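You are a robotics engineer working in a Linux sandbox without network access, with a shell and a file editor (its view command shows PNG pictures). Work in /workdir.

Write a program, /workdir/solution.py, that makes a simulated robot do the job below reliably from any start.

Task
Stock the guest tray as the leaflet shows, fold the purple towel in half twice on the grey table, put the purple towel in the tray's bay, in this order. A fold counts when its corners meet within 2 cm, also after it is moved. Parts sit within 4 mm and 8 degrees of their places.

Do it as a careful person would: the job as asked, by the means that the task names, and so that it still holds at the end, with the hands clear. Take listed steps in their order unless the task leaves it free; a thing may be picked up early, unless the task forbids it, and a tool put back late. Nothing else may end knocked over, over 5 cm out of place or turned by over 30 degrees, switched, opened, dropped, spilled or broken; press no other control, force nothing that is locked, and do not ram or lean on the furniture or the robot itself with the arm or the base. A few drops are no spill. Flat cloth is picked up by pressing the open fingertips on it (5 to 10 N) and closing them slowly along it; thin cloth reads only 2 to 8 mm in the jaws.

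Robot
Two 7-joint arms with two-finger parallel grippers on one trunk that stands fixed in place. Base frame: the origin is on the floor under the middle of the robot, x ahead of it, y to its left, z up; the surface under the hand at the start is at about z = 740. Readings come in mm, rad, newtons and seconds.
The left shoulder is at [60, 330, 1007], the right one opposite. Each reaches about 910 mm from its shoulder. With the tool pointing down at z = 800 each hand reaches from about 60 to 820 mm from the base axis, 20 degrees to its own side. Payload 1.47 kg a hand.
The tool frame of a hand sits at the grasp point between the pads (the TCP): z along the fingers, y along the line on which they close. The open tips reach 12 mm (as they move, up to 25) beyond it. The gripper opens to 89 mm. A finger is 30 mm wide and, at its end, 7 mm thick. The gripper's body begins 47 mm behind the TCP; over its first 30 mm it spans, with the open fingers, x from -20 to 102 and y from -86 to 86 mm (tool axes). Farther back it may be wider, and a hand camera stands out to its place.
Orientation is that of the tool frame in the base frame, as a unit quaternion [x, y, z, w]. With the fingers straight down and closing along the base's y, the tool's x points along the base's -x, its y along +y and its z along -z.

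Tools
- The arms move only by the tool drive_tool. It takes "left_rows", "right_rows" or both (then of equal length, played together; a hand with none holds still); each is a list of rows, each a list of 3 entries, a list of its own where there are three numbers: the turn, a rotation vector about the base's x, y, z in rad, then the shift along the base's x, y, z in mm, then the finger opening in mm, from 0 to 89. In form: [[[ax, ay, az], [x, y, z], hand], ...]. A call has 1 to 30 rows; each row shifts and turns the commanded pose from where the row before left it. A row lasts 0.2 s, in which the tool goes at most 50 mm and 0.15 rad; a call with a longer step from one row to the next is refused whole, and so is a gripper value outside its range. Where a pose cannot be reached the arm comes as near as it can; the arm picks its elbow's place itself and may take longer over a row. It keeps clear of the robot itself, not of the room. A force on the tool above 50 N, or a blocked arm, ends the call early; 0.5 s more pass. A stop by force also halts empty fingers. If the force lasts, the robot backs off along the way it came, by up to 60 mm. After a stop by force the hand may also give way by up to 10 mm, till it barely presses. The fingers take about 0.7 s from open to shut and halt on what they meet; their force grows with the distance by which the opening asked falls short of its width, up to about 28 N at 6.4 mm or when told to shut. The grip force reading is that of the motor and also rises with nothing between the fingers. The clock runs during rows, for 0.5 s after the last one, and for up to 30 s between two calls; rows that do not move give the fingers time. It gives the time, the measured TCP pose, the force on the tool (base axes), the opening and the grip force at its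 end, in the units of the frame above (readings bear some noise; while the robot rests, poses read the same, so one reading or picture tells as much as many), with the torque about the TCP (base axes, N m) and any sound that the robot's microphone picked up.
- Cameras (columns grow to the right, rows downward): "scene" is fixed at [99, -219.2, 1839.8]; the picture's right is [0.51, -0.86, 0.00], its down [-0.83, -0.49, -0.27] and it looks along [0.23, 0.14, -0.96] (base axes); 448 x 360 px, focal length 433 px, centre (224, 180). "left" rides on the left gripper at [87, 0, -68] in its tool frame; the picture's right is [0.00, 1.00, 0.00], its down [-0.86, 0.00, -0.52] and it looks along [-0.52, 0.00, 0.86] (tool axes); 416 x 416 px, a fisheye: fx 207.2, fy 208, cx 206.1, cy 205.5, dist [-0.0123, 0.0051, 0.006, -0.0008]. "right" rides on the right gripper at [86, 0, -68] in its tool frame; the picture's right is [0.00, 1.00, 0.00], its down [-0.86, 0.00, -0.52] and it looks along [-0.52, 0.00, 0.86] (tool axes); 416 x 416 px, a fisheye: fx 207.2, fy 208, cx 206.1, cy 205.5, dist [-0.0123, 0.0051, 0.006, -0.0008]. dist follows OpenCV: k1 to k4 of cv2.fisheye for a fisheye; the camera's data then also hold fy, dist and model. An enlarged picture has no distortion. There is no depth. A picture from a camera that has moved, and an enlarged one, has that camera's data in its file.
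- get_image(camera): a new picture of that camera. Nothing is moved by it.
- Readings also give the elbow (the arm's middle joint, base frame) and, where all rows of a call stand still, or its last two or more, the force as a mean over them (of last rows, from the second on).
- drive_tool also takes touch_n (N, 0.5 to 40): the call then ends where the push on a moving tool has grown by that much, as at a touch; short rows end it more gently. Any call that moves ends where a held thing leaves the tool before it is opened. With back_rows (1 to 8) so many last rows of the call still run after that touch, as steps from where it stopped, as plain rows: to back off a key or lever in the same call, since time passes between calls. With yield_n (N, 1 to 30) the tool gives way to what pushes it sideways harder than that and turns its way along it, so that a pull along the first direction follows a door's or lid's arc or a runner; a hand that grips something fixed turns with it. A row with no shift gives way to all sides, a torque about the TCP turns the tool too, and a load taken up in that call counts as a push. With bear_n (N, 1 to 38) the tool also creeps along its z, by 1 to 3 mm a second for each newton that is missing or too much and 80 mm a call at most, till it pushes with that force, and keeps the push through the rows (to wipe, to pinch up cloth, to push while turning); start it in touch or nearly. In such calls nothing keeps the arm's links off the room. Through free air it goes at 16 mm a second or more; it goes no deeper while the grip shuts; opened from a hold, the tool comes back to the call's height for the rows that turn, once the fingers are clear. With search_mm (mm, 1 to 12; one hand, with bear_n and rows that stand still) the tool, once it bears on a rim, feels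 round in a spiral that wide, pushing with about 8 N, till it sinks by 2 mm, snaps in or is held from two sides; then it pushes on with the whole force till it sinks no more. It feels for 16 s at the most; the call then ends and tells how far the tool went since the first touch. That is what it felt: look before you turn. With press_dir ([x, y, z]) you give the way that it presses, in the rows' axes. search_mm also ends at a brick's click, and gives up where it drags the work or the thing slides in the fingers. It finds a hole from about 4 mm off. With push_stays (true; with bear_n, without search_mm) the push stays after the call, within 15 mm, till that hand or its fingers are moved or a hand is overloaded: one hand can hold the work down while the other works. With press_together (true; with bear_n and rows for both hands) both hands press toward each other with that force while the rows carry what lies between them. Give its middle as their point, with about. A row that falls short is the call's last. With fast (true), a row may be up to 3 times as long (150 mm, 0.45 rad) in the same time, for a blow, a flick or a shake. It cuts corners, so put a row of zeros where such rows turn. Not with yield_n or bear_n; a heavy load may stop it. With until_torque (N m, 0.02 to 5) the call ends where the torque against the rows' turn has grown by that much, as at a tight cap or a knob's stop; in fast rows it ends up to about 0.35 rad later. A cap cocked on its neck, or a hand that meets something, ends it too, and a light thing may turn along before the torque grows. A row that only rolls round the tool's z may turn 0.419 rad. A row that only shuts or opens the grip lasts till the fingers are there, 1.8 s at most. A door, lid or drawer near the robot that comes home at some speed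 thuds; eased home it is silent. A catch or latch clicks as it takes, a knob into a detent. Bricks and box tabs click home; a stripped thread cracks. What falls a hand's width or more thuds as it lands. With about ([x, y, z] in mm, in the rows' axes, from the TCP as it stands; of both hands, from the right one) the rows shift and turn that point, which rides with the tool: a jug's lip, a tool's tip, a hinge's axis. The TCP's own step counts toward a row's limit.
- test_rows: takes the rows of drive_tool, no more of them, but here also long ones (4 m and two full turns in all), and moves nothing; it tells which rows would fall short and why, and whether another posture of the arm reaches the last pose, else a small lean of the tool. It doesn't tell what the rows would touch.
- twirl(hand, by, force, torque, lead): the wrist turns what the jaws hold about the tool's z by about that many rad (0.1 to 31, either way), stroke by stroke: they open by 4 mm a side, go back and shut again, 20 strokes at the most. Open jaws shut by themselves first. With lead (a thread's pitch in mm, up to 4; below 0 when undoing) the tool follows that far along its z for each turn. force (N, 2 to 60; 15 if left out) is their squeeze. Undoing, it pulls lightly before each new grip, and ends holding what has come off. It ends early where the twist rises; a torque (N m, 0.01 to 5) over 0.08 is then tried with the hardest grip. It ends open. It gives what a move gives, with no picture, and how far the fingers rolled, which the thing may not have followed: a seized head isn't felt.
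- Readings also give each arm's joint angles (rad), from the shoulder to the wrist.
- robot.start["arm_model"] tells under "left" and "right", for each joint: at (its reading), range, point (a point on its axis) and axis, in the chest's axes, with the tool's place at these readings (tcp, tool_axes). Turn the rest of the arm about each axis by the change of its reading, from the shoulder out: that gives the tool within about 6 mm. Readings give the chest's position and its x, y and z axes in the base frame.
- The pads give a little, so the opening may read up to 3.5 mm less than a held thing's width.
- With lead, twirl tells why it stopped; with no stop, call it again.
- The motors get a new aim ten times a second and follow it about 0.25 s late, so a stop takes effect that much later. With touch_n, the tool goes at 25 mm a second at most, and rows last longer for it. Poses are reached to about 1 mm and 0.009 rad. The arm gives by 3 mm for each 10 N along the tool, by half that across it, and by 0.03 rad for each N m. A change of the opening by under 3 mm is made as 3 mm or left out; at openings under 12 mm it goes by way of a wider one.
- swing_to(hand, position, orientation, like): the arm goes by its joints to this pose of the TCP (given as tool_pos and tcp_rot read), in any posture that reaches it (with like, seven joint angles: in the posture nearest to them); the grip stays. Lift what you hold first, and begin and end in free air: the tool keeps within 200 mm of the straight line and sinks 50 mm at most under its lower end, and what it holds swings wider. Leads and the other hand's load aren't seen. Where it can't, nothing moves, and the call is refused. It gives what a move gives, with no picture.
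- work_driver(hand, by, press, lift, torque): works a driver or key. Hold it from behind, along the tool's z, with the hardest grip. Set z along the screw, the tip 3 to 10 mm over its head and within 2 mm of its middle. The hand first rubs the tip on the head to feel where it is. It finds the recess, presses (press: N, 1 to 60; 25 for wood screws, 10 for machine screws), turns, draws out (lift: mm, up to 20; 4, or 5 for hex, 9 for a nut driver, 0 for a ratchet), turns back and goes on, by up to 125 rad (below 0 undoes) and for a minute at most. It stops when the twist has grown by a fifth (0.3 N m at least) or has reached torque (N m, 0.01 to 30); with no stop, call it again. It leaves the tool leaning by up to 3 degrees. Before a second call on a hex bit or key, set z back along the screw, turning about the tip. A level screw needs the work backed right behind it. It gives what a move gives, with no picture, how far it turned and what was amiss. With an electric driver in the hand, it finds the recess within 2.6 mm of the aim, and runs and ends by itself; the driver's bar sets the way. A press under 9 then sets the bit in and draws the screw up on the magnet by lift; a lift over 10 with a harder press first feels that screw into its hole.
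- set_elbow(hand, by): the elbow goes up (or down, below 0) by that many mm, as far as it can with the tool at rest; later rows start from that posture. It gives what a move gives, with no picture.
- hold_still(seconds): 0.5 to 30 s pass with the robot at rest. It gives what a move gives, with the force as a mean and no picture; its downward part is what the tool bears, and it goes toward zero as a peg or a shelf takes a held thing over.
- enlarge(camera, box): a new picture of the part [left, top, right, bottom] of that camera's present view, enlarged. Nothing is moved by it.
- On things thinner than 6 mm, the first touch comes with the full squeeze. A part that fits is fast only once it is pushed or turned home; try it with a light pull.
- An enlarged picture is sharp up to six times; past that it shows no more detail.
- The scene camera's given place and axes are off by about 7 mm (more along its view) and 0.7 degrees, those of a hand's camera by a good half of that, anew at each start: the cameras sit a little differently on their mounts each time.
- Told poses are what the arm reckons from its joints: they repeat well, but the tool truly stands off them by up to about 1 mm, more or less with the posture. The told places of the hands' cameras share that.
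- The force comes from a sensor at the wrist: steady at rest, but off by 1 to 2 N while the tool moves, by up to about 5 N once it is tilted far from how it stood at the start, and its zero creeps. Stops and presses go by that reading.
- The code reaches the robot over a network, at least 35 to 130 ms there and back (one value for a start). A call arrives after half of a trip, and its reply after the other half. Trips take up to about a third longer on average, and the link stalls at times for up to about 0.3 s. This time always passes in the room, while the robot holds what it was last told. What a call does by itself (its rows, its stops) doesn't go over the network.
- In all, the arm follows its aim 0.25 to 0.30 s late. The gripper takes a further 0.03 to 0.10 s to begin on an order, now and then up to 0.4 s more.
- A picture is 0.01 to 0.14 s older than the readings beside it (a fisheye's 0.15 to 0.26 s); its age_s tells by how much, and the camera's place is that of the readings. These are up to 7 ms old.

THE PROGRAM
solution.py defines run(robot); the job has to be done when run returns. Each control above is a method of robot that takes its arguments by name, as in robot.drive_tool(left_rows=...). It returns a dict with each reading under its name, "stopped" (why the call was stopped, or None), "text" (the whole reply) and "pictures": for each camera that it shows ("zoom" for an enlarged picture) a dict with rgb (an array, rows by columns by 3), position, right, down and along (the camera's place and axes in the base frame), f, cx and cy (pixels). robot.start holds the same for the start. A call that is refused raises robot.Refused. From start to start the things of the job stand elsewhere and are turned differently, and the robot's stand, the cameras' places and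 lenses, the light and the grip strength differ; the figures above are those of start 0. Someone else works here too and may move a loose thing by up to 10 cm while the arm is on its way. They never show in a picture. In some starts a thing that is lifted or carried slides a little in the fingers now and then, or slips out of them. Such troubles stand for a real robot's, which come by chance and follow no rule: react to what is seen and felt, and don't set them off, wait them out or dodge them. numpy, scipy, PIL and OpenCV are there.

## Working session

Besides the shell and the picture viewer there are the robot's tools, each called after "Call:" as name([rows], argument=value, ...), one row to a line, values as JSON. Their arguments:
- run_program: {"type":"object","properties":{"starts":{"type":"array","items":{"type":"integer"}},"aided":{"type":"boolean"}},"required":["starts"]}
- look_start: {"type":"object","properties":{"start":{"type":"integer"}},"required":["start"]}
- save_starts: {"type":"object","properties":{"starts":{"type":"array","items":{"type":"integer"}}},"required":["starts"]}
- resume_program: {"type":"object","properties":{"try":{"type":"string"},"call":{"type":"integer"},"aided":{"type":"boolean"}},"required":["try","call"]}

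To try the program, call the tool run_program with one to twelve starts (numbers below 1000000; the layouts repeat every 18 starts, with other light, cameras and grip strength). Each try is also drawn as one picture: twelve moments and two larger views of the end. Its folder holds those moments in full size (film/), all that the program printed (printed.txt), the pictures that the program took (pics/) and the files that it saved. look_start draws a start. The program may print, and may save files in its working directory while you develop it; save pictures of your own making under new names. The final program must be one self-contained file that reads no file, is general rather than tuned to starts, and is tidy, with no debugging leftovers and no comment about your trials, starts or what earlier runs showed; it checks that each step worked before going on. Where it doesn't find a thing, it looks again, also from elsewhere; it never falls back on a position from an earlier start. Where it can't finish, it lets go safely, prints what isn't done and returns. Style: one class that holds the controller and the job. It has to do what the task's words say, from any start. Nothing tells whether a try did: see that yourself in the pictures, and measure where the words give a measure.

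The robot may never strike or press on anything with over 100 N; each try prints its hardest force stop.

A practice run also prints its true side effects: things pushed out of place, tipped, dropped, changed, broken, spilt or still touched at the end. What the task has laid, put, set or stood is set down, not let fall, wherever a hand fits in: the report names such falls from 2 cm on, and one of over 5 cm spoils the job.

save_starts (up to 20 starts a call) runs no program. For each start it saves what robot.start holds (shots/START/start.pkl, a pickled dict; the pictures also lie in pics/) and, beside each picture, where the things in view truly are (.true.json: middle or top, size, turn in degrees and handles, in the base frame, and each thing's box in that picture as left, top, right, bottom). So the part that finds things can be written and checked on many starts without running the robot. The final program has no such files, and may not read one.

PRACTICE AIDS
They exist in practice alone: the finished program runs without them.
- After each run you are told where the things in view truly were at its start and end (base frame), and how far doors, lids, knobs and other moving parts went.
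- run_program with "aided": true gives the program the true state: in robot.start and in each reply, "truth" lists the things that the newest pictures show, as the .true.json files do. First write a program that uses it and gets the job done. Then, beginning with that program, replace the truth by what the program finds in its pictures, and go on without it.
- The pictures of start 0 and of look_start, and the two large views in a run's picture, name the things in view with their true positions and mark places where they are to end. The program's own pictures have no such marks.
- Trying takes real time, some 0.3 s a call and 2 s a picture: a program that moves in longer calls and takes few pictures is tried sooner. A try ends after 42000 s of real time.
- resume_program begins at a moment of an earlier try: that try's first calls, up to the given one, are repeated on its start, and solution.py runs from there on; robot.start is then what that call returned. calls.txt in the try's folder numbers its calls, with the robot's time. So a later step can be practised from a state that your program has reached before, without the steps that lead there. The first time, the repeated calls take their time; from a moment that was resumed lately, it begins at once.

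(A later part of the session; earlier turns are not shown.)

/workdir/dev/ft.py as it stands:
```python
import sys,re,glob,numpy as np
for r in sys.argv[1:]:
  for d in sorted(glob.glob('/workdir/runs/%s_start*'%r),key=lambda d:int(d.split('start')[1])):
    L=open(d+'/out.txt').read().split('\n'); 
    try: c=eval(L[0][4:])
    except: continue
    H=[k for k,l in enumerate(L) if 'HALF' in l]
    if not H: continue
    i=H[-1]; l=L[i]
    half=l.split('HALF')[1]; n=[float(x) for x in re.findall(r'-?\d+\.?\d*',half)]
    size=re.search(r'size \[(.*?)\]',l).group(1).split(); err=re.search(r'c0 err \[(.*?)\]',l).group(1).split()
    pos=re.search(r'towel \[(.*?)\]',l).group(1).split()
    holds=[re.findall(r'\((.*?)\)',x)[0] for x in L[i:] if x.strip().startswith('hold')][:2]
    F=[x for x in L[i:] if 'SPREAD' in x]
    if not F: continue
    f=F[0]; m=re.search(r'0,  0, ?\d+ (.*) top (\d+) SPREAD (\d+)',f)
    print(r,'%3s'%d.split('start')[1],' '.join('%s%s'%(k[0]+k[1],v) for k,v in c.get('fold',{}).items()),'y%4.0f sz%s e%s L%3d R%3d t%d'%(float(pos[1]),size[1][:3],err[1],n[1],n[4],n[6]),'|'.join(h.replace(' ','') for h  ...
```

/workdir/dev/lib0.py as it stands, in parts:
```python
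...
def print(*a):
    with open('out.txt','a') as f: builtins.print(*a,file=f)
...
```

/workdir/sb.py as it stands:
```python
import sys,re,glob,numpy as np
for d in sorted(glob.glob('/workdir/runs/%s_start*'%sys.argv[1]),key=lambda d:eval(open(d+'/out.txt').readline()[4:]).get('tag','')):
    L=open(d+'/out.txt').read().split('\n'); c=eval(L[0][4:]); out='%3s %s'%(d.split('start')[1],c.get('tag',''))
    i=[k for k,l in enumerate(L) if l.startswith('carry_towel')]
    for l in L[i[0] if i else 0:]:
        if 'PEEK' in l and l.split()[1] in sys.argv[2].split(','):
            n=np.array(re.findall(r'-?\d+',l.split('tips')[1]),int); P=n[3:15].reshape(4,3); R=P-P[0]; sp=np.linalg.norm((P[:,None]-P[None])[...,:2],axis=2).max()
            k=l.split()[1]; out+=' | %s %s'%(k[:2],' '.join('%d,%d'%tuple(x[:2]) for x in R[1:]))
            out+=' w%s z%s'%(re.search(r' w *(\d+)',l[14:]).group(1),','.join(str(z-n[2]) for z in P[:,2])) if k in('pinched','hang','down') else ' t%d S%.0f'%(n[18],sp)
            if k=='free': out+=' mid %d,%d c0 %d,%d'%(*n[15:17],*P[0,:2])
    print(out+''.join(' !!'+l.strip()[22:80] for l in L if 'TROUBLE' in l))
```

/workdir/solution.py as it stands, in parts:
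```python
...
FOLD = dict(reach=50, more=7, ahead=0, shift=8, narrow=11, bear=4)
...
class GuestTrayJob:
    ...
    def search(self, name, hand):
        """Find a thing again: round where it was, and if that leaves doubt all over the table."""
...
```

Call:
run_program(starts=[0,1,2,3,8,10,11,12,13,14,17,35], aided=true)

```text
start 0: the program ran to its end; ended at 318 s after 143 calls; force stops 0; side effects: none; picture: runs/059_start0/film.png
truly, at the start (base frame, mm): bamboo guest tray middle [435.0, -358.0, 752.0], turned 82.0 degrees; white soap dish middle [317.0, 407.0, 758.0], turned -135.0 degrees; bamboo soap rack middle [438.0, 376.0, 753.0], turned -111.0 degrees; orange guest soap middle [297.0, 317.0, 762.0], turned -6.0 degrees; blue tooth mug middle [398.0, 227.0, 790.0], turned -92.0 degrees; green guest bottle middle [308.0, 241.0, 790.0], turned -2.0 degrees; pink guest bottle middle [328.0, 195.0, 790.0], turned 175.0 degrees; yellow guest bottle middle [390.0, 157.0, 790.0], turned -2.0 degrees; purple towel middle [426.0, 20.0, 743.0], its own corners [[256.0, 148.0, 754.0], [248.0, -98.0, 743.0], [592.0, -106.0, 743.0], [603.0, 136.0, 744.0]], 100% lying open; grey table top [645.0, -20.0, 740.0], turned -90.0 degrees; tray's bay top [428.0, -412.0, 747.0], turned 82.0 degrees; guest tray leaflet middle [712.0, -111.0, 873.0], turned -90.0 degrees; toiletries board middle [355.0, 289.0, 744.0], turned -92.0 degrees
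truly, at the end (base frame, mm): bamboo guest tray middle [435.0, -358.0, 752.0], turned 82.0 degrees; white soap dish middle [317.0, 407.0, 758.0], turned -135.0 degrees; bamboo soap rack middle [438.0, 376.0, 753.0], turned -111.0 degrees; orange guest soap middle [297.0, 317.0, 762.0], turned -6.0 degrees; blue tooth mug middle [398.0, 227.0, 790.0], turned -92.0 degrees; green guest bottle middle [308.0, 241.0, 790.0], turned -3.0 degrees; pink guest bottle middle [335.0, 228.0, 790.0], turned 151.0 degrees; yellow guest bottle middle [390.0, 157.0, 790.0], turned -2.0 degrees; purple towel middle [430.0, -406.0, 761.0], its own corners [[360.0, -347.0, 750.0], [353.0, -350.0, 773.0], [358.0, -340.0, 758.0], [364.0, -338.0, 754.0]], 27% lying open; grey table top [645.0, -20.0, 740.0], turned -90.0 degrees; tray's bay top [428.0, -412.0, 747.0], turned 82.0 degrees; toiletries board middle [355.0, 289.0, 744.0], turned -92.0 degrees; guest tray leaflet middle [712.0, -111.0, 873.0], turned -90.0 degrees

start 1: the program ran to its end; ended at 320 s after 143 calls; force stops 0; side effects: none; picture: runs/059_start1/film.png
truly, at the start (base frame, mm): bamboo guest tray middle [473.0, -526.0, 752.0], turned 17.0 degrees; white soap dish middle [354.0, 349.0, 758.0], turned 50.0 degrees; bamboo soap rack middle [444.0, 246.0, 753.0], turned -93.0 degrees; orange guest soap middle [375.0, 219.0, 762.0], turned -3.0 degrees; blue tooth mug middle [401.0, 135.0, 790.0], turned -139.0 degrees; green guest bottle middle [319.0, 114.0, 790.0], turned 174.0 degrees; pink guest bottle middle [359.0, 66.0, 790.0], turned 172.0 degrees; yellow guest bottle middle [480.0, 401.0, 754.0], turned -3.0 degrees; purple towel middle [492.0, -101.0, 743.0],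 its own corners [[322.0, 28.0, 743.0], [315.0, -220.0, 743.0], [658.0, -226.0, 743.0], [666.0, 15.0, 756.0]], 100% lying open; grey table top [695.0, -120.0, 740.0], turned -90.0 degrees; tray's bay top [421.0, -542.0, 747.0], turned 17.0 degrees; toiletries board middle [395.0, 214.0, 744.0], turned -93.0 degrees; guest tray leaflet middle [760.0, -170.0, 873.0], turned -90.0 degrees
truly, at the end (base frame, mm): bamboo guest tray middle [473.0, -526.0, 752.0], turned 17.0 degrees; white soap dish middle [354.0, 349.0, 758.0], turned 50.0 degrees; bamboo soap rack middle [444.0, 246.0, 753.0], turned -93.0 degrees; orange guest soap middle [375.0, 219.0, 762.0], turned -3.0 degrees; blue tooth mug middle [404.0, 141.0, 790.0], turned -147.0 degrees; green guest bottle middle [319.0, 114.0, 790.0], turned 174.0 degrees; pink guest bottle middle [348.0, 130.0, 763.0], turned -170.0 degrees; yellow guest bottle middle [480.0, 401.0, 754.0], turned -3.0 degrees; purple towel middle [426.0, -541.0, 762.0], its own corners [[461.0, -460.0, 750.0], [444.0, -450.0, 773.0], [459.0, -451.0, 758.0], [464.0, -456.0, 755.0]], 27% lying open; grey table top [695.0, -120.0, 740.0], turned -90.0 degrees; tray's bay top [421.0, -542.0, 747.0], turned 17.0 degrees; toiletries board middle [395.0, 214.0, 744.0], turned -93.0 degrees; guest tray leaflet middle [760.0, -170.0, 873.0], turned -90.0 degrees

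start 2: the program ran to its end; ended at 261 s after 116 calls; force stops 0; side effects: none; picture: runs/059_start2/film.png
truly, at the start (base frame, mm): bamboo guest tray middle [414.0, -373.0, 752.0], turned 180.0 degrees; white soap dish middle [302.0, 369.0, 758.0], turned 134.0 degrees; bamboo soap rack middle [401.0, 270.0, 753.0], turned -91.0 degrees; orange guest soap middle [308.0, 262.0, 762.0], turned -1.0 degrees; blue tooth mug middle [412.0, 176.0, 790.0], turned -144.0 degrees; green guest bottle middle [282.0, 205.0, 790.0], turned -107.0 degrees; pink guest bottle middle [285.0, 107.0, 790.0], turned 176.0 degrees; yellow guest bottle middle [333.0, 108.0, 790.0], turned 13.0 degrees; purple towel middle [410.0, -89.0, 743.0], its own corners [[235.0, 36.0, 743.0], [236.0, -212.0, 743.0], [579.0, -209.0, 743.0], [584.0, 32.0, 744.0]], 100% lying open; grey table top [645.0, -70.0, 740.0], turned -90.0 degrees; tray's bay top [468.0, -374.0, 747.0], turned 180.0 degrees; toiletries board middle [353.0, 236.0, 744.0], turned -91.0 degrees; guest tray leaflet middle [712.0, -99.0, 873.0], turned -90.0 degrees
truly, at the end (base frame, mm): bamboo guest tray middle [414.0, -373.0, 752.0], turned 180.0 degrees; white soap dish middle [302.0, 369.0, 758.0], turned 134.0 degrees; bamboo soap rack middle [401.0, 270.0, 753.0], turned -91.0 degrees; orange guest soap middle [308.0, 262.0, 762.0], turned -1.0 degrees; blue tooth mug middle [412.0, 176.0, 790.0], turned -144.0 degrees; green guest bottle middle [282.0, 205.0, 790.0], turned -107.0 degrees; pink guest bottle middle [285.0, 107.0, 790.0], turned 176.0 degrees; yellow guest bottle middle [323.0, 142.0, 790.0], turned 37.0 degrees; purple towel middle [464.0, -373.0, 762.0],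 its own corners [[516.0, -298.0, 750.0], [506.0, -293.0, 772.0], [525.0, -298.0, 758.0], [517.0, -294.0, 755.0]], 27% lying open; grey table top [645.0, -70.0, 740.0], turned -90.0 degrees; tray's bay top [468.0, -374.0, 747.0], turned 180.0 degrees; guest tray leaflet middle [712.0, -99.0, 873.0], turned -90.0 degrees; toiletries board middle [353.0, 236.0, 744.0], turned -91.0 degrees

start 3: the program ran to its end; ended at 192 s after 93 calls; force stops 0; side effects: none; picture: runs/059_start3/film.png
truly, at the start (base frame, mm): bamboo guest tray middle [410.0, -400.0, 752.0], turned 61.0 degrees; white soap dish middle [412.0, 488.0, 758.0], turned 86.0 degrees; bamboo soap rack middle [403.0, 376.0, 753.0], turned -84.0 degrees; orange guest soap middle [320.0, 336.0, 762.0], turned 154.0 degrees; blue tooth mug middle [410.0, 281.0, 790.0], turned -84.0 degrees; green guest bottle middle [295.0, 434.0, 790.0], turned 158.0 degrees; pink guest bottle middle [343.0, 239.0, 790.0], turned 56.0 degrees; yellow guest bottle middle [440.0, 211.0, 790.0], turned -11.0 degrees; purple towel middle [443.0, 58.0, 744.0], its own corners [[267.0, 177.0, 751.0], [273.0, -70.0, 743.0], [614.0, -57.0, 752.0], [612.0, 184.0, 750.0]], 100% lying open; grey table top [645.0, 30.0, 740.0], turned -90.0 degrees; tray's bay top [383.0, -447.0, 747.0], turned 61.0 degrees; toiletries board middle [359.0, 336.0, 744.0], turned -84.0 degrees; guest tray leaflet middle [710.0, -20.0, 873.0], turned -90.0 degrees
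truly, at the end (base frame, mm): bamboo guest tray middle [410.0, -400.0, 752.0], turned 61.0 degrees; white soap dish middle [412.0, 488.0, 758.0], turned 86.0 degrees; bamboo soap rack middle [403.0, 376.0, 753.0], turned -84.0 degrees; orange guest soap middle [320.0, 336.0, 762.0], turned 154.0 degrees; blue tooth mug middle [410.0, 281.0, 790.0], turned -84.0 degrees; green guest bottle middle [295.0, 434.0, 790.0], turned 158.0 degrees; pink guest bottle middle [339.0, 252.0, 790.0], turned 73.0 degrees; yellow guest bottle middle [440.0, 211.0, 790.0], turned -11.0 degrees; purple towel middle [382.0, -443.0, 761.0], its own corners [[340.0, -365.0, 750.0], [336.0, -361.0, 774.0], [340.0, -356.0, 759.0], [345.0, -354.0, 754.0]], 27% lying open; grey table top [645.0, 30.0, 740.0], turned -90.0 degrees; tray's bay top [383.0, -447.0, 747.0], turned 61.0 degrees; toiletries board middle [359.0, 336.0, 744.0], turned -84.0 degrees

start 8: the program ran to its end; ended at 237 s after 112 calls; force stops 0; side effects: none; picture: runs/059_start8/film.png
truly, at the start (base frame, mm): bamboo guest tray middle [472.0, -346.0, 752.0], turned 112.0 degrees; white soap dish middle [387.0, 452.0, 758.0], turned -107.0 degrees; bamboo soap rack middle [448.0, 345.0, 753.0], turned -90.0 degrees; orange guest soap middle [307.0, 332.0, 760.0], turned -1.0 degrees; blue tooth mug middle [445.0, 250.0, 790.0], turned -90.0 degrees; green guest bottle middle [531.0, 173.0, 754.0], turned 92.0 degrees; pink guest bottle middle [362.0, 268.0, 790.0], turned -133.0 degrees; yellow guest bottle middle [440.0, 180.0, 790.0], turned 0.0 degrees; purple towel middle [499.0, -6.0, 744.0], its own corners [[326.0, 119.0, 743.0], [325.0, -129.0, 743.0], [665.0, -127.0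, 754.0], [668.0, 114.0, 760.0]], 100% lying open; grey table top [695.0, -20.0, 740.0], turned -90.0 degrees; tray's bay top [492.0, -397.0, 747.0], turned 112.0 degrees; toiletries board middle [400.0, 310.0, 744.0], turned -90.0 degrees; guest tray leaflet middle [760.0, -70.0, 873.0], turned -90.0 degrees
truly, at the end (base frame, mm): bamboo guest tray middle [472.0, -346.0, 752.0], turned 112.0 degrees; white soap dish middle [387.0, 452.0, 758.0], turned -107.0 degrees; bamboo soap rack middle [448.0, 345.0, 753.0], turned -90.0 degrees; orange guest soap middle [307.0, 332.0, 760.0], turned -1.0 degrees; blue tooth mug middle [445.0, 250.0, 790.0], turned -90.0 degrees; green guest bottle middle [531.0, 173.0, 754.0], turned 92.0 degrees; pink guest bottle middle [362.0, 268.0, 790.0], turned -133.0 degrees; yellow guest bottle middle [440.0, 180.0, 790.0], turned 0.0 degrees; purple towel middle [491.0, -399.0, 762.0], its own corners [[402.0, -379.0, 750.0], [400.0, -386.0, 771.0], [400.0, -365.0, 757.0], [402.0, -378.0, 755.0]], 27% lying open; grey table top [695.0, -20.0, 740.0], turned -90.0 degrees; tray's bay top [492.0, -397.0, 747.0], turned 112.0 degrees; toiletries board middle [400.0, 310.0, 744.0], turned -90.0 degrees

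start 10: the program ran to its end; ended at 307 s after 143 calls; force stops 0; side effects: none; picture: runs/059_start10/film.png
truly, at the start (base frame, mm): bamboo guest tray middle [416.0, -436.0, 752.0], turned 75.0 degrees; white soap dish middle [344.0, 412.0, 758.0], turned -80.0 degrees; bamboo soap rack middle [437.0, 260.0, 750.0], turned -82.0 degrees; orange guest soap middle [324.0, 309.0, 762.0], turned -34.0 degrees; blue tooth mug middle [384.0, 145.0, 790.0], turned -79.0 degrees; green guest bottle middle [327.0, 207.0, 790.0], turned 3.0 degrees; pink guest bottle middle [409.0, 363.0, 790.0], turned -84.0 degrees; yellow guest bottle middle [288.0, 143.0, 790.0], turned 59.0 degrees; purple towel middle [436.0, -33.0, 744.0], its own corners [[269.0, 100.0, 743.0], [257.0, -147.0, 743.0], [598.0, -162.0, 749.0], [613.0, 79.0, 756.0]], 100% lying open; grey table top [645.0, -70.0, 740.0], turned -90.0 degrees; tray's bay top [402.0, -489.0, 747.0], turned 75.0 degrees; guest tray leaflet middle [695.0, -173.0, 873.0], turned -90.0 degrees; toiletries board middle [350.0, 260.0, 744.0], turned -90.0 degrees
truly, at the end (base frame, mm): bamboo guest tray middle [416.0, -436.0, 752.0], turned 75.0 degrees; white soap dish middle [344.0, 412.0, 758.0], turned -80.0 degrees; bamboo soap rack middle [437.0, 260.0, 750.0], turned -82.0 degrees; orange guest soap middle [324.0, 309.0, 762.0], turned -34.0 degrees; blue tooth mug middle [384.0, 145.0, 790.0], turned -79.0 degrees; green guest bottle middle [327.0, 207.0, 790.0], turned 2.0 degrees; pink guest bottle middle [409.0, 363.0, 790.0], turned -84.0 degrees; yellow guest bottle middle [286.0, 148.0, 790.0], turned 80.0 degrees; purple towel middle [407.0, -486.0, 762.0], its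 own corners [[352.0, -419.0, 750.0], [335.0, -423.0, 771.0], [347.0, -408.0, 756.0], [351.0, -419.0, 755.0]], 26% lying open; grey table top [645.0, -70.0, 740.0], turned -90.0 degrees; tray's bay top [402.0, -489.0, 747.0], turned 75.0 degrees; toiletries board middle [350.0, 260.0, 744.0], turned -90.0 degrees; guest tray leaflet middle [700.0, -173.0, 873.0], turned -91.0 degrees

start 11: the program ran to its end; ended at 187 s after 91 calls; force stops 0; side effects: none; picture: runs/059_start11/film.png
truly, at the start (base frame, mm): bamboo guest tray middle [435.0, -423.0, 752.0], turned 92.0 degrees; white soap dish middle [287.0, 382.0, 758.0], turned -88.0 degrees; bamboo soap rack middle [407.0, 295.0, 753.0], turned -86.0 degrees; orange guest soap middle [314.0, 279.0, 762.0], turned 4.0 degrees; blue tooth mug middle [409.0, 200.0, 790.0], turned -86.0 degrees; green guest bottle middle [235.0, 162.0, 754.0], turned -81.0 degrees; pink guest bottle middle [345.0, 157.0, 790.0], turned 177.0 degrees; yellow guest bottle middle [435.0, 383.0, 790.0], turned -37.0 degrees; purple towel middle [452.0, -45.0, 744.0], its own corners [[276.0, 76.0, 743.0], [282.0, -172.0, 743.0], [618.0, -161.0, 760.0], [618.0, 80.0, 760.0]], 100% lying open; grey table top [645.0, -70.0, 740.0], turned -90.0 degrees; tray's bay top [437.0, -478.0, 747.0], turned 92.0 degrees; toiletries board middle [361.0, 257.0, 744.0], turned -86.0 degrees; guest tray leaflet middle [710.0, -120.0, 873.0], turned -90.0 degrees
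truly, at the end (base frame, mm): bamboo guest tray middle [435.0, -423.0, 752.0], turned 92.0 degrees; white soap dish middle [287.0, 382.0, 758.0], turned -88.0 degrees; bamboo soap rack middle [407.0, 295.0, 753.0], turned -86.0 degrees; orange guest soap middle [314.0, 279.0, 762.0], turned 4.0 degrees; blue tooth mug middle [409.0, 200.0, 790.0], turned -86.0 degrees; green guest bottle middle [235.0, 162.0, 754.0], turned -81.0 degrees; pink guest bottle middle [345.0, 157.0, 790.0], turned 177.0 degrees; yellow guest bottle middle [435.0, 383.0, 790.0], turned -37.0 degrees; purple towel middle [431.0, -483.0, 762.0], its own corners [[357.0, -426.0, 750.0], [353.0, -436.0, 773.0], [361.0, -419.0, 760.0], [357.0, -423.0, 755.0]], 25% lying open; grey table top [645.0, -70.0, 740.0], turned -90.0 degrees; tray's bay top [437.0, -478.0, 747.0], turned 92.0 degrees; toiletries board middle [361.0, 257.0, 744.0], turned -86.0 degrees

start 12: the program ran to its end; ended at 289 s after 131 calls; force stops 0; side effects: none; picture: runs/059_start12/film.png
truly, at the start (base frame, mm): bamboo guest tray middle [409.0, -391.0, 752.0], turned -85.0 degrees; white soap dish middle [305.0, 396.0, 758.0], turned 70.0 degrees; bamboo soap rack middle [406.0, 278.0, 753.0], turned -92.0 degrees; orange guest soap middle [279.0, 142.0, 762.0], turned -169.0 degrees; blue tooth mug middle [399.0, 184.0, 790.0], turned -92.0 degrees; green guest bottle middle [279.0, 231.0, 790.0], turned -77.0 degrees; pink guest bottle middle [361.0, 118.0, 790.0], turned 56.0 degrees; yellow guest bottle middle [410.0, 435.0, 754.0], turned -5.0 degrees; purple towel middle [439.0, -49.0, 743.0], its own corners [[266.0, 75.0, 743.0], [266.0, -173.0, 743.0], [608.0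, -169.0, 743.0], [612.0, 72.0, 749.0]], 100% lying open; grey table top [645.0, -70.0, 740.0], turned -90.0 degrees; tray's bay top [404.0, -337.0, 747.0], turned -85.0 degrees; toiletries board middle [357.0, 245.0, 744.0], turned -92.0 degrees; guest tray leaflet middle [710.0, -120.0, 873.0], turned -90.0 degrees
truly, at the end (base frame, mm): bamboo guest tray middle [409.0, -391.0, 752.0], turned -85.0 degrees; white soap dish middle [305.0, 396.0, 758.0], turned 70.0 degrees; bamboo soap rack middle [406.0, 278.0, 753.0], turned -92.0 degrees; orange guest soap middle [278.0, 144.0, 762.0], turned -166.0 degrees; blue tooth mug middle [399.0, 184.0, 790.0], turned -92.0 degrees; green guest bottle middle [279.0, 231.0, 790.0], turned -77.0 degrees; pink guest bottle middle [356.0, 126.0, 790.0], turned 20.0 degrees; yellow guest bottle middle [410.0, 435.0, 754.0], turned -5.0 degrees; purple towel middle [411.0, -332.0, 761.0], its own corners [[488.0, -380.0, 750.0], [489.0, -379.0, 774.0], [485.0, -395.0, 757.0], [494.0, -389.0, 753.0]], 27% lying open; grey table top [645.0, -70.0, 740.0], turned -90.0 degrees; tray's bay top [404.0, -337.0, 747.0], turned -85.0 degrees; toiletries board middle [357.0, 245.0, 744.0], turned -92.0 degrees; guest tray leaflet middle [710.0, -120.0, 873.0], turned -90.0 degrees

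start 13: the program ran to its end; ended at 218 s after 99 calls; force stops 0; side effects: none; picture: runs/059_start13/film.png
truly, at the start (base frame, mm): bamboo guest tray middle [399.0, -321.0, 752.0], turned 96.0 degrees; white soap dish middle [332.0, 475.0, 758.0], turned 3.0 degrees; bamboo soap rack middle [429.0, 415.0, 753.0], turned -178.0 degrees; orange guest soap middle [266.0, 397.0, 761.0], turned 0.0 degrees; blue tooth mug middle [406.0, 307.0, 790.0], turned -87.0 degrees; green guest bottle middle [488.0, 526.0, 754.0], turned 99.0 degrees; pink guest bottle middle [326.0, 275.0, 790.0], turned 137.0 degrees; yellow guest bottle middle [289.0, 220.0, 790.0], turned 34.0 degrees; purple towel middle [451.0, 50.0, 744.0], its own corners [[276.0, 173.0, 743.0], [279.0, -75.0, 743.0], [617.0, -68.0, 757.0], [618.0, 173.0, 760.0]], 100% lying open; grey table top [645.0, 30.0, 740.0], turned -90.0 degrees; tray's bay top [405.0, -375.0, 747.0], turned 96.0 degrees; toiletries board middle [358.0, 364.0, 744.0], turned -87.0 degrees; guest tray leaflet middle [710.0, -20.0, 873.0], turned -90.0 degrees
truly, at the end (base frame, mm): bamboo guest tray middle [399.0, -321.0, 752.0], turned 96.0 degrees; bamboo soap rack middle [429.0, 415.0, 753.0], turned -178.0 degrees; orange guest soap middle [266.0, 397.0, 761.0], turned 0.0 degrees; blue tooth mug middle [406.0, 307.0, 790.0], turned -87.0 degrees; green guest bottle middle [488.0, 526.0, 754.0], turned 99.0 degrees; pink guest bottle middle [326.0, 275.0, 790.0], turned 137.0 degrees; yellow guest bottle middle [289.0, 220.0, 790.0], turned 34.0 degrees; purple towel middle [407.0, -379.0, 761.0], its own corners [[482.0, -422.0, 750.0], [494.0, -421.0, 774.0], [491.0, -430.0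, 758.0], [483.0, -435.0, 754.0]], 27% lying open; grey table top [645.0, 30.0, 740.0], turned -90.0 degrees; tray's bay top [405.0, -375.0, 747.0], turned 96.0 degrees; toiletries board middle [358.0, 364.0, 744.0], turned -87.0 degrees

start 14: the program ran to its end; ended at 314 s after 143 calls; force stops 0; side effects: none; picture: runs/059_start14/film.png
truly, at the start (base frame, mm): bamboo guest tray middle [429.0, -344.0, 752.0], turned -104.0 degrees; white soap dish middle [301.0, 403.0, 758.0], turned -65.0 degrees; bamboo soap rack middle [439.0, 322.0, 750.0], turned -93.0 degrees; orange guest soap middle [351.0, 281.0, 762.0], turned 32.0 degrees; blue tooth mug middle [395.0, 200.0, 790.0], turned -90.0 degrees; green guest bottle middle [335.0, 204.0, 790.0], turned -14.0 degrees; pink guest bottle middle [381.0, 125.0, 790.0], turned -70.0 degrees; yellow guest bottle middle [482.0, 122.0, 754.0], turned 90.0 degrees; purple towel middle [438.0, -35.0, 743.0], its own corners [[271.0, 98.0, 743.0], [259.0, -150.0, 743.0], [602.0, -163.0, 743.0], [616.0, 77.0, 753.0]], 100% lying open; grey table top [645.0, -70.0, 740.0], turned -90.0 degrees; tray's bay top [442.0, -291.0, 747.0], turned -104.0 degrees; toiletries board middle [350.0, 260.0, 744.0], turned -90.0 degrees; guest tray leaflet middle [711.0, -104.0, 873.0], turned -90.0 degrees
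truly, at the end (base frame, mm): bamboo guest tray middle [429.0, -344.0, 752.0], turned -104.0 degrees; white soap dish middle [302.0, 399.0, 758.0], turned -63.0 degrees; bamboo soap rack middle [440.0, 322.0, 750.0], turned -92.0 degrees; orange guest soap middle [356.0, 279.0, 762.0], turned 35.0 degrees; blue tooth mug middle [403.0, 200.0, 790.0], turned -88.0 degrees; green guest bottle middle [343.0, 212.0, 790.0], turned -16.0 degrees; pink guest bottle middle [392.0, 124.0, 790.0], turned -68.0 degrees; yellow guest bottle middle [487.0, 123.0, 754.0], turned 92.0 degrees; purple towel middle [440.0, -288.0, 761.0], its own corners [[383.0, -218.0, 750.0], [373.0, -223.0, 773.0], [382.0, -210.0, 760.0], [383.0, -211.0, 754.0]], 27% lying open; grey table top [645.0, -70.0, 740.0], turned -90.0 degrees; tray's bay top [442.0, -291.0, 747.0], turned -104.0 degrees; guest tray leaflet middle [711.0, -104.0, 873.0], turned -90.0 degrees; toiletries board middle [356.0, 258.0, 744.0], turned -88.0 degrees

start 17: the program ran to its end; ended at 191 s after 89 calls; force stops 0; side effects: none; picture: runs/059_start17/film.png
truly, at the start (base frame, mm): bamboo guest tray middle [460.0, -461.0, 752.0], turned 6.0 degrees; white soap dish middle [328.0, 403.0, 758.0], turned 161.0 degrees; bamboo soap rack middle [476.0, 386.0, 753.0], turned 23.0 degrees; orange guest soap middle [392.0, 319.0, 762.0], turned 168.0 degrees; blue tooth mug middle [471.0, 238.0, 790.0], turned -79.0 degrees; green guest bottle middle [473.0, 168.0, 790.0], turned -174.0 degrees; pink guest bottle middle [319.0, 116.0, 754.0], turned 102.0 degrees; yellow guest bottle middle [413.0, 167.0, 790.0], turned 47.0 degrees; purple towel middle [490.0, -85.0, 743.0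], its own corners [[314.0, 37.0, 743.0], [318.0, -211.0, 743.0], [660.0, -202.0, 744.0], [661.0, 38.0, 748.0]], 100% lying open; grey table top [695.0, -70.0, 740.0], turned -90.0 degrees; tray's bay top [406.0, -466.0, 747.0], turned 6.0 degrees; toiletries board middle [416.0, 288.0, 744.0], turned -79.0 degrees; guest tray leaflet middle [760.0, -120.0, 873.0], turned -90.0 degrees
truly, at the end (base frame, mm): bamboo guest tray middle [460.0, -461.0, 752.0], turned 6.0 degrees; white soap dish middle [328.0, 403.0, 758.0], turned 161.0 degrees; bamboo soap rack middle [476.0, 386.0, 753.0], turned 23.0 degrees; orange guest soap middle [392.0, 319.0, 762.0], turned 168.0 degrees; blue tooth mug middle [471.0, 238.0, 790.0], turned -79.0 degrees; green guest bottle middle [473.0, 168.0, 790.0], turned -174.0 degrees; pink guest bottle middle [319.0, 116.0, 754.0], turned 102.0 degrees; yellow guest bottle middle [413.0, 167.0, 790.0], turned 47.0 degrees; purple towel middle [400.0, -458.0, 762.0], its own corners [[452.0, -381.0, 750.0], [443.0, -377.0, 773.0], [459.0, -384.0, 760.0], [457.0, -383.0, 755.0]], 26% lying open; grey table top [695.0, -70.0, 740.0], turned -90.0 degrees; tray's bay top [406.0, -466.0, 747.0], turned 6.0 degrees; toiletries board middle [416.0, 288.0, 744.0], turned -79.0 degrees; guest tray leaflet middle [760.0, -120.0, 873.0], turned -90.0 degrees

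start 35: the program ran to its end; ended at 295 s after 123 calls; force stops 0; side effects: none; picture: runs/059_start35/film.png
truly, at the start (base frame, mm): bamboo guest tray middle [460.0, -461.0, 752.0], turned 6.0 degrees; white soap dish middle [328.0, 403.0, 758.0], turned 161.0 degrees; bamboo soap rack middle [476.0, 386.0, 753.0], turned 23.0 degrees; orange guest soap middle [392.0, 319.0, 762.0], turned 168.0 degrees; blue tooth mug middle [471.0, 238.0, 790.0], turned -79.0 degrees; green guest bottle middle [473.0, 168.0, 790.0], turned -174.0 degrees; pink guest bottle middle [319.0, 116.0, 754.0], turned 102.0 degrees; yellow guest bottle middle [413.0, 167.0, 790.0], turned 47.0 degrees; purple towel middle [490.0, -85.0, 743.0], its own corners [[314.0, 37.0, 743.0], [318.0, -211.0, 743.0], [660.0, -202.0, 744.0], [661.0, 38.0, 748.0]], 100% lying open; grey table top [695.0, -70.0, 740.0], turned -90.0 degrees; tray's bay top [406.0, -466.0, 747.0], turned 6.0 degrees; toiletries board middle [416.0, 288.0, 744.0], turned -79.0 degrees; guest tray leaflet middle [760.0, -120.0, 873.0], turned -90.0 degrees
truly, at the end (base frame, mm): bamboo guest tray middle [460.0, -461.0, 752.0], turned 6.0 degrees; white soap dish middle [328.0, 403.0, 758.0], turned 161.0 degrees; bamboo soap rack middle [476.0, 386.0, 753.0], turned 23.0 degrees; orange guest soap middle [392.0, 319.0, 762.0], turned 168.0 degrees; blue tooth mug middle [471.0, 238.0, 790.0], turned -79.0 degrees; green guest bottle middle [473.0, 168.0, 790.0], turned -174.0 degrees; pink guest bottle middle [319.0, 116.0, 754.0], turned 102.0 degrees; yellow guest bottle middle [413.0, 167.0, 790.0], turned 47.0 degrees; purple towel middle [406.0, -463.0, 762.0], its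 own corners [[462.0, -388.0, 750.0], [448.0, -381.0, 773.0], [466.0, -391.0, 761.0], [465.0, -390.0, 755.0]], 27% lying open; grey table top [695.0, -70.0, 740.0], turned -90.0 degrees; tray's bay top [406.0, -466.0, 747.0], turned 6.0 degrees; toiletries board middle [416.0, 288.0, 744.0], turned -79.0 degrees; guest tray leaflet middle [760.0, -120.0, 873.0], turned -90.0 degrees
```

```bash
cd /workdir && python3 dev/ft.py 059 | cut -c5-; python3 sb.py 059 before,pinched,free; for s in 0 2 8 13 35; do echo "== $s"; sed -n '/fold_left/,$p' runs/059_start$s/out.txt | grep -E "HALF|SPREAD|SLIDE|TROUBLE|stop:" | sed 's/.*c0 err//' | cut -c1-150; done
```

```text
  0  y  -1 sz246 e0.9 L  2 R 16 t20 13.2,8.1,770|11.2,1.0,793 >   5,  3, 8   6,  6,13   4, -3,27 S 10
  1  y-102 sz247 e-0.7 L -1 R 17 t21 14.3,7.2,770|12.0,1.4,794 >   0,  0, 9   0,  1,14   0, -9,28 S 10
  2  y -74 sz246 e1.5 L -4 R 13 t20 14.8,5.1,770|13.6,2.0,794 >  -1, -3, 9   2, 10,11  -1, -2,27 S 15
  3  y  27 sz247 e4.3 L  3 R 19 t19 12.8,5.3,770|11.2,1.6,794 >   7,  3, 8   5,  5,14   8,  0,27 S 8
  8  y  -8 sz244 e-3.5 L -4 R  4 t20 8.4,22.9,770|8.1,21.7,793 >   0, -2, 9   3, 14,10  -3, -1,27 S 18
 10  y -33 sz250 e0.5 L -4 R 15 t26 14.0,7.6,771|13.3,6.1,794 >   0, -3, 8  -2, 12,14  -6, -2,26 S 16
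 11  y -72 sz246 e2.5 L -2 R 13 t20 14.5,9.8,770|13.2,7.6,794 >   1, -1, 9   5,  7,13   4, -9,27 S 17
 12  y -50 sz244 e3.8 L  3 R 16 t20 13.7,6.9,770|10.9,2.4,793 >   3,  3, 8   9,  9,12  10, -3,27 S 13
 13  y -10 sz248 e5.5 L  4 R 19 t19 15.5,5.6,770|13.5,0.5,794 >   9,  5, 8   6,  4,13   9,  2,28 S 11
 14  y -28 sz248 e1.9 L  1 R 13 t19 13.2,3.3,770|12.4,1.1,794 >   3,  2, 8   6,  9,13   4, -5,27 S 15
 17  y -85 sz246 e3.3 L  0 R 14 t19 14.3,6.9,770|12.0,1.0,794 >   1, -1, 9   5,  5,14   3, -7,27 S 13
 35  y -85 sz248 e-0.6 L -3 R 14 t21 16.4,4.8,769|14.8,1.3,794 >   2, -2, 9   4,  4,14   1, -9,27 S 14
 14 sq12 | be 4,2 6,9 6,-6 t33 S15 | pi 2,4 6,10 2,2 w11 z2,7,14,50 | fr -1,6 -3,7 -8,-8 t32 S16 mid -3,2 c0 -75,57
 10 sq12 | be 0,-4 -3,12 -6,-4 t34 S16 | pi -3,-1 4,9 -4,-5 w11 z1,10,14,49 | fr -1,0 -7,10 -15,-8 t35 S20 mid 3,5 c0 -68,55
 12 sq12 | be 4,3 9,9 9,-4 t31 S13 | pi 3,5 7,12 8,11 w11 z3,8,13,51 | fr -5,9 4,14 -1,-1 t36 S16 mid -7,-3 c0 -80,52
  1 sq12 | be 0,-1 -1,1 2,-9 t31 S10 | pi -1,1 -1,2 -1,-7 w14 z0,6,12,51 | fr -3,4 -9,1 -14,-13 t35 S20 mid 0,5 c0 -67,62
  0 sq12 | be 4,4 5,7 5,-3 t32 S10 | pi 3,6 4,8 1,1 w11 z2,6,13,52 | fr 2,10 -3,7 -7,-3 t30 S16 mid 2,7 c0 -75,55
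  3 sq12 f45,30 | be 7,4 5,6 8,1 t38 S8 | pi 5,9 3,9 4,5 w12 z2,7,12,55 | fr -1,12 -4,8 -5,1 t34 S12 mid -3,4 c0 -78,52
 17 sq12 f50,0 | be 2,-1 5,5 4,-7 t33 S12 | pi 0,2 5,10 2,0 w12 z2,8,15,51 | fr 2,5 3,7 -5,-8 t34 S17 mid -9,-5 c0 -80,54
 11 sq12 f70,-30 | be 1,-2 6,7 4,-10 t35 S17 | pi 0,1 5,9 -1,-2 w11 z2,7,15,50 | fr 0,3 5,7 -4,-10 t33 S19 mid -7,-5 c0 -79,54
  8 sq14 | be 0,-3 7,13 4,-7 t35 S20 | pi -1,0 9,13 1,1 w12 z1,7,11,47 | fr 0,1 3,14 -5,-6 t34 S22 mid -2,-1 c0 -77,51 !!r('stopped in row 6 (right hand): the held thing left the 
 35 sq14 | be 3,-3 4,5 1,-11 t33 S16 | pi -1,1 3,6 0,-5 w12 z2,8,15,50 | fr 2,2 4,3 -8,-14 t33 S21 mid -2,1 c0 -72,64
  2 sq14 | be -1,-4 6,10 4,-8 t36 S18 | pi -3,-1 5,11 0,1 w10 z3,11,22,46 | fr -4,1 0,9 -5,-10 t35 S20 mid 0,-4 c0 -75,47
 13 sq14 f40,-45 | be 9,6 6,5 9,3 t34 S11 | pi 5,10 3,8 4,7 w11 z2,7,11,55 | fr 1,13 -8,9 -12,0 t31 S18 mid -2,4 c0 -72,55
== 0
 [2.6 5.1]   0,  0, 3   5,  3, 8   6,  6,13   4, -3,27 top 33 SPREAD 10 at [238. 120.] 0deg
    SLIDE [ 36.7 -26.1] tip 16.0 [-0.2, -0.3, 0.5]
 [1.5 4.5]   0,  0, 3   5,  3, 8   6,  6,13   4, -3,27 top 32 SPREAD 10 at [238. 120.] 0deg
 [1.9 4.5]   0,  0, 3   5,  3, 8   6,  6,13   4, -3,27 top 32 SPREAD 10 at [238. 120.] 0deg
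    SLIDE [ 36.6 -26.1] tip 14.3 [0.0, -0.4, 0.1]
 [1.6 4.5]   0,  0, 3   5,  3, 8   6,  6,13   4, -3,27 top 32 SPREAD 10 at [238. 120.] 0deg
 [1.8 4.5]   0,  0, 3   5,  3, 8   6,  6,13   4, -3,27 top 32 SPREAD 10 at [238. 120.] 0deg
    SLIDE [ 36.4 -26.5] tip 14.3 [0.0, -0.3, 0.4]
 [1.5 4.6]   0,  0, 3   5,  3, 8   6,  6,13   4, -3,27 top 32 SPREAD 10 at [238. 120.] 0deg
 [1.9 4.5]   0,  0, 3   5,  3, 8   6,  6,13   4, -3,27 top 32 SPREAD 10 at [238. 120.] 0deg
    SLIDE [ 36.7 -26.1] tip 13.3 [0.3, -0.1, 0.4]
 [1.5 4.8]   0,  0, 3   5,  3, 8   6,  6,13   4, -3,27 top 32 SPREAD 10 at [238. 120.] 0deg
 [3.3 4.5]   0,  0, 3   5,  3, 8   6,  6,13   4, -3,27 top 32 SPREAD 10 at [238. 120.] 0deg
    SLIDE [ 36.5 -26.3] tip 14.3 [0.6, -0.1, 0.6]
 [1.8 5. ]   0,  0, 3   5,  3, 8   6,  6,13   4, -3,27 top 32 SPREAD 10 at [238. 120.] 0deg
 [1.6 4.8]   0,  0, 3   5,  3, 8   6,  6,13   4, -3,27 top 32 SPREAD 10 at [238. 120.] 0deg
== 2
    SLIDE [26.4 14.3] tip 6.0 [-1.2, -1.4, 4.7]
 [-0.6  1.5] HALF left [ 1. -4. 12.] right [ 2. 13. 15.] top 20
 [-4.3 14.3]   0,  0, 3  -1, -3, 9   2, 10,11  -1, -2,27 top 37 SPREAD 15 at [267.  50.] 1deg
    SLIDE [ 24.7 -17.1] tip 16.3 [-0.3, 0.0, 0.2]
 [ 1.8 13.5]   0,  0, 3   0, -3, 9   6,  9,12   4, -8,27 top 36 SPREAD 18 at [269.  41.] 4deg
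    SLIDE [ 24.8 -16.8] tip 15.8 [-0.3, -0.2, 0.1]
 [ 1.  12.8]   0,  0, 3   0, -3, 9   6,  9,13   4, -8,27 top 36 SPREAD 18 at [269.  41.] 4deg
    SLIDE [ 25.  -16.6] tip 15.4 [-0.5, -0.4, -0.2]
 [ 1.3 13.2]   0,  0, 3   0, -3, 9   6,  9,13   4, -8,27 top 36 SPREAD 18 at [269.  41.] 4deg
    SLIDE [ 24.8 -16.8] tip 14.9 [-0.5, -0.2, -0.3]
 [ 1.4 13.3]   0,  0, 3   0, -3, 9   6,  9,13   4, -8,27 top 36 SPREAD 18 at [269.  41.] 4deg
== 8
      stop: stopped in row 6 (right hand): the held thing left the tool; the comma
  !! TROUBLE RuntimeError('stopped in row 6 (right hand): the held thing left the tool; the commanded pose is now the measured one')
 [-0.5 -3.5] HALF left [ 3. -4. 15.] right [ 2.  4. 12.] top 20
 [-5.8 11.4]   0,  0, 3   0, -2, 9   3, 14,10  -3, -1,27 top 38 SPREAD 18 at [292. 115.] 2deg
    SLIDE [ 37.3 -25.2] tip 12.2 [0.5, 0.3, -0.2]
 [-1.7 11.5]   0,  0, 3   0, -3, 9   5, 13,13   2, -6,28 top 36 SPREAD 20 at [295. 107.] 3deg
    SLIDE [ 27.2 -12.7] tip 15.2 [-0.4, 0.6, 1.7]
 [0.6 9.5]   0,  0, 3   0, -2, 9   6, 12,13   3, -7,28 top 35 SPREAD 20 at [314.  95.] 4deg
== 13
    SLIDE [ 40. -45.] tip 6.4 [-1.1, 1.0, 4.2]
 [5.1 3.9] HALF left [11.  3. 13.] right [-3. 19. 15.] top 19
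    SLIDE [22.5 39. ] tip 7.3 [-1.0, -0.8, 3.9]
 [5.6 5.5] HALF left [10.  4. 12.] right [-3. 19. 15.] top 19
 [4.7 5.9]   0,  0, 3   9,  5, 8   6,  4,13   9,  2,28 top 34 SPREAD 11 at [294. 109.] 2deg
== 35
 [0.4 4.5]   0,  0, 3   2, -2, 9   4,  4,14   1, -9,27 top 36 SPREAD 14 at [290.  38.] 1deg
    SLIDE [29.8 -3.6] tip 15.8 [-0.1, 0.0, 0.5]
 [0.4 4.4]   0,  0, 3   2, -3, 9   4,  4,14   1,-10,27 top 34 SPREAD 15 at [291.  38.] 1deg
    SLIDE [28.9 -8.2] tip 17.0 [-0.1, 0.1, 0.4]
 [-0.3  4.1]   0,  0, 3   2, -3, 9   4,  4,14   1,-11,27 top 34 SPREAD 16 at [293.  36.] 2deg
    SLIDE [28.8 -8.5] tip 15.9 [-0.1, 0.6, 0.6]
 [-1.5  3.6]   0,  0, 3   2, -3, 9   4,  4,14   1,-11,27 top 34 SPREAD 16 at [293.  36.] 2deg
    SLIDE [28.7 -8.6] tip 17.8 [-0.1, 0.3, 0.4]
 [-1.4  3.5]   0,  0, 3   2, -3, 9   4,  4,14   1,-11,27 top 34 SPREAD 16 at [293.  36.] 2deg
    SLIDE [30.   0.5] tip 15.3 [0.0, 0.4, 0.4]
 [-0.9  3. ]   0,  0, 3   2, -3, 9   4,  4,14   1,-11,27 top 33 SPREAD 16 at [293.  36.] 2deg
```

```bash
cd /workdir && for r in 053_start0 054_start0 055_start0 056_start1 058_start0 059_start0; do grep -h "^FOLD = " runs/$r/solution.py; grep -h -A1 'self.turn_over({"left"' runs/$r/solution.py | cut -c1-170; grep -h "self.release({hand: 1}\|self.turn_over({hand" runs/$r/solution.py; done; cat > dev/fr.py <<'E'
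import sys,re,glob,numpy as np
rows=[]
for r in sys.argv[1:]:
  for d in sorted(glob.glob('/workdir/runs/%s_start*'%r),key=lambda d:int(d.split('start')[1])):
    L=open(d+'/out.txt').read().split('\n'); 
    try: c=eval(L[0][4:])
    except: continue
    P=eval(re.search(r'^FOLD = (.*)',open(d+'/solution.py').read(),re.M).group(1)); P.update(c.get('fold',{}))
    H=[k for k,l in enumerate(L) if 'HALF' in l]
    if not H or any('TROUBLE' in l and 'left the' in l for l in L[H[0]:]): continue
    i=H[-1]; n=[float(x) for x in re.findall(r'-?\d+\.?\d*',L[i].split('HALF')[1])]
    F=[x for x in L[i:] if 'SPREAD' in x]
    if not F: continue
    m=re.search(r'0,  0, ?\d+ (.*) top (\d+) SPREAD (\d+)',F[0]); f=[int(x) for x in re.findall(r'-?\d+',m.group(1))]
    rows.append((r,P.get('narrow',0),P.get('shift',9),P['more'],P['ahead'],n[0],n[1],n[3],n[4],f[0],f[1],f[3],f[4],f[6],f[7],int(m.group(3))))
import itertools
print('run na sh mo ah n | La Lb Ra Rb | c3a c3b c2a c2b c1a c1b | S | c1a-c2a d')
for k,g in itertools.groupby(sorted(rows,key=lambda x:x[:5]),key=lambda x:x[:5]):
    g=np.array([x[5:] for x in g],float); g=np.c_[g,g[:,8]-g[:,6],g[:,7]-g[:,9]]
    print(*k,len(g),'|',' '.join('%.0f±%.0f'%(a,b) for a,b in zip(g.mean(0),g.std(0))))
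E
python3 dev/fr.py 053 054 055 056 058 059
```

```text
FOLD = dict(reach=50, more=6, ahead=0, drag=40)
        self.turn_over({"left": (at_height(near_left - 15 * left + 43 * ahead, 17), -1),
                        "right": (at_height(near_right + 35 * left + 43 * ahead, 17), 1)}, -ahead, (0, -0.1), 95)
        self.turn_over({hand: (at_height(end, 30), -1)}, left, (0.1, -0.3), 70)
        self.release({hand: 1}, -left, 0.3, 68, 14)
FOLD = dict(reach=50, more=6, ahead=0, drag=40, shift=10)
        self.turn_over({"left": (at_height(near_left - (25 - FOLD["shift"]) * left + 43 * ahead, 17), -1),
                        "right": (at_height(near_right + (25 + FOLD["shift"]) * left + 43 * ahead, 17), 1)}, -ahead, (0, -0.1), 95)
        self.turn_over({hand: (at_height(end, 30), -1)}, left, (0.1, -0.3), 70)
        self.release({hand: 1}, -left, 0.3, 68, 14)
FOLD = dict(reach=50, more=6, ahead=0, drag=40, shift=10, narrow=0)
        self.turn_over({"left": (at_height(near_left - (25 - FOLD["shift"] + FOLD["narrow"]) * left + 43 * ahead, 17), -1),
                        "right": (at_height(near_right + (25 + FOLD["shift"] + FOLD["narrow"]) * left + 43 * ahead, 17), 1)}, -ahead, (0, -0.1), 95)
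        self.turn_over({hand: (at_height(end, 30), -1)}, left, (0.1, -0.3), 70)
        self.release({hand: 1}, -left, 0.3, 68, 14)
FOLD = dict(reach=50, more=13, ahead=0, drag=40, shift=9, narrow=9)
        self.turn_over({"left": (at_height(near_left - (25 - FOLD["shift"] + FOLD["narrow"]) * left + 43 * ahead, 17), -1),
                        "right": (at_height(near_right + (25 + FOLD["shift"] + FOLD["narrow"]) * left + 43 * ahead, 17), 1)}, -ahead, (0, -0.1), 95)
        self.turn_over({hand: (at_height(end, 30), -1)}, left, (0.1, -0.3), 70)
        self.release({hand: 1}, -left, 0.3, 68, 14)
FOLD = dict(reach=50, more=18, ahead=0, drag=40, shift=6, narrow=14)
        self.turn_over({"left": (at_height(near_left - (25 - FOLD["shift"] + FOLD["narrow"]) * left + 43 * ahead, 17), -1),
                        "right": (at_height(near_right + (25 + FOLD["shift"] + FOLD["narrow"]) * left + 43 * ahead, 17), 1)}, -ahead, (0, -0.1), 95)
        self.turn_over({hand: (at_height(end, 30), -1)}, left, (0.1, -0.3), 70)
        self.release({hand: 1}, -left, 0.3, 68, 14)
FOLD = dict(reach=50, more=7, ahead=0, shift=8, narrow=11, bear=4)
        self.turn_over({"left": (at_height(near_left - (25 - FOLD["shift"] + FOLD["narrow"]) * left + 43 * ahead, 17), -1),
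                        "right": (at_height(near_right + (25 + FOLD["shift"] + FOLD["narrow"]) * left + 43 * ahead, 17), 1)}, -ahead, (0, -0.1), 95)
        self.turn_over({hand: (at_height(end, 30), -1)}, left, (0.1, -0.3), 70)
        self.release({hand: 1}, -left, 0.3, 68, 14)
run na sh mo ah n | La Lb Ra Rb | c3a c3b c2a c2b c1a c1b | S | c1a-c2a d
053 0 9 6 -3 12 | 3±2 10±2 -9±1 12±2 2±2 9±2 -0±3 10±2 5±3 2±3 13±1 6±1 8±3
054 0 14 8 -3 11 | 4±3 13±2 -11±2 15±3 2±3 13±3 -1±3 15±4 9±3 12±6 18±4 10±2 4±3
055 0 9 6 -3 4 | 2±2 8±2 -6±3 9±2 1±1 7±2 0±3 12±2 2±6 -0±3 15±1 2±2 13±2
055 7 9 9 -3 4 | 3±2 3±2 -4±2 14±2 1±1 2±2 2±3 9±3 2±3 -2±4 13±1 1±2 11±1
055 14 9 9 -3 4 | 6±2 -0±2 -2±1 20±1 4±1 -0±1 0±2 -1±4 2±2 -5±3 9±1 2±2 4±3
056 9 9 13 0 5 | 5±1 1±1 -3±1 13±1 2±1 1±1 7±2 9±0 7±1 -3±1 13±1 -0±2 12±1
058 14 6 18 0 11 | 5±2 -5±2 -1±2 15±2 3±2 -3±2 6±2 17±7 5±3 7±6 22±7 -2±3 10±3
059 11 8 7 0 11 | 5±3 -0±3 -1±2 15±2 3±3 1±3 4±3 7±3 3±4 -4±4 13±3 -1±2 11±4
```

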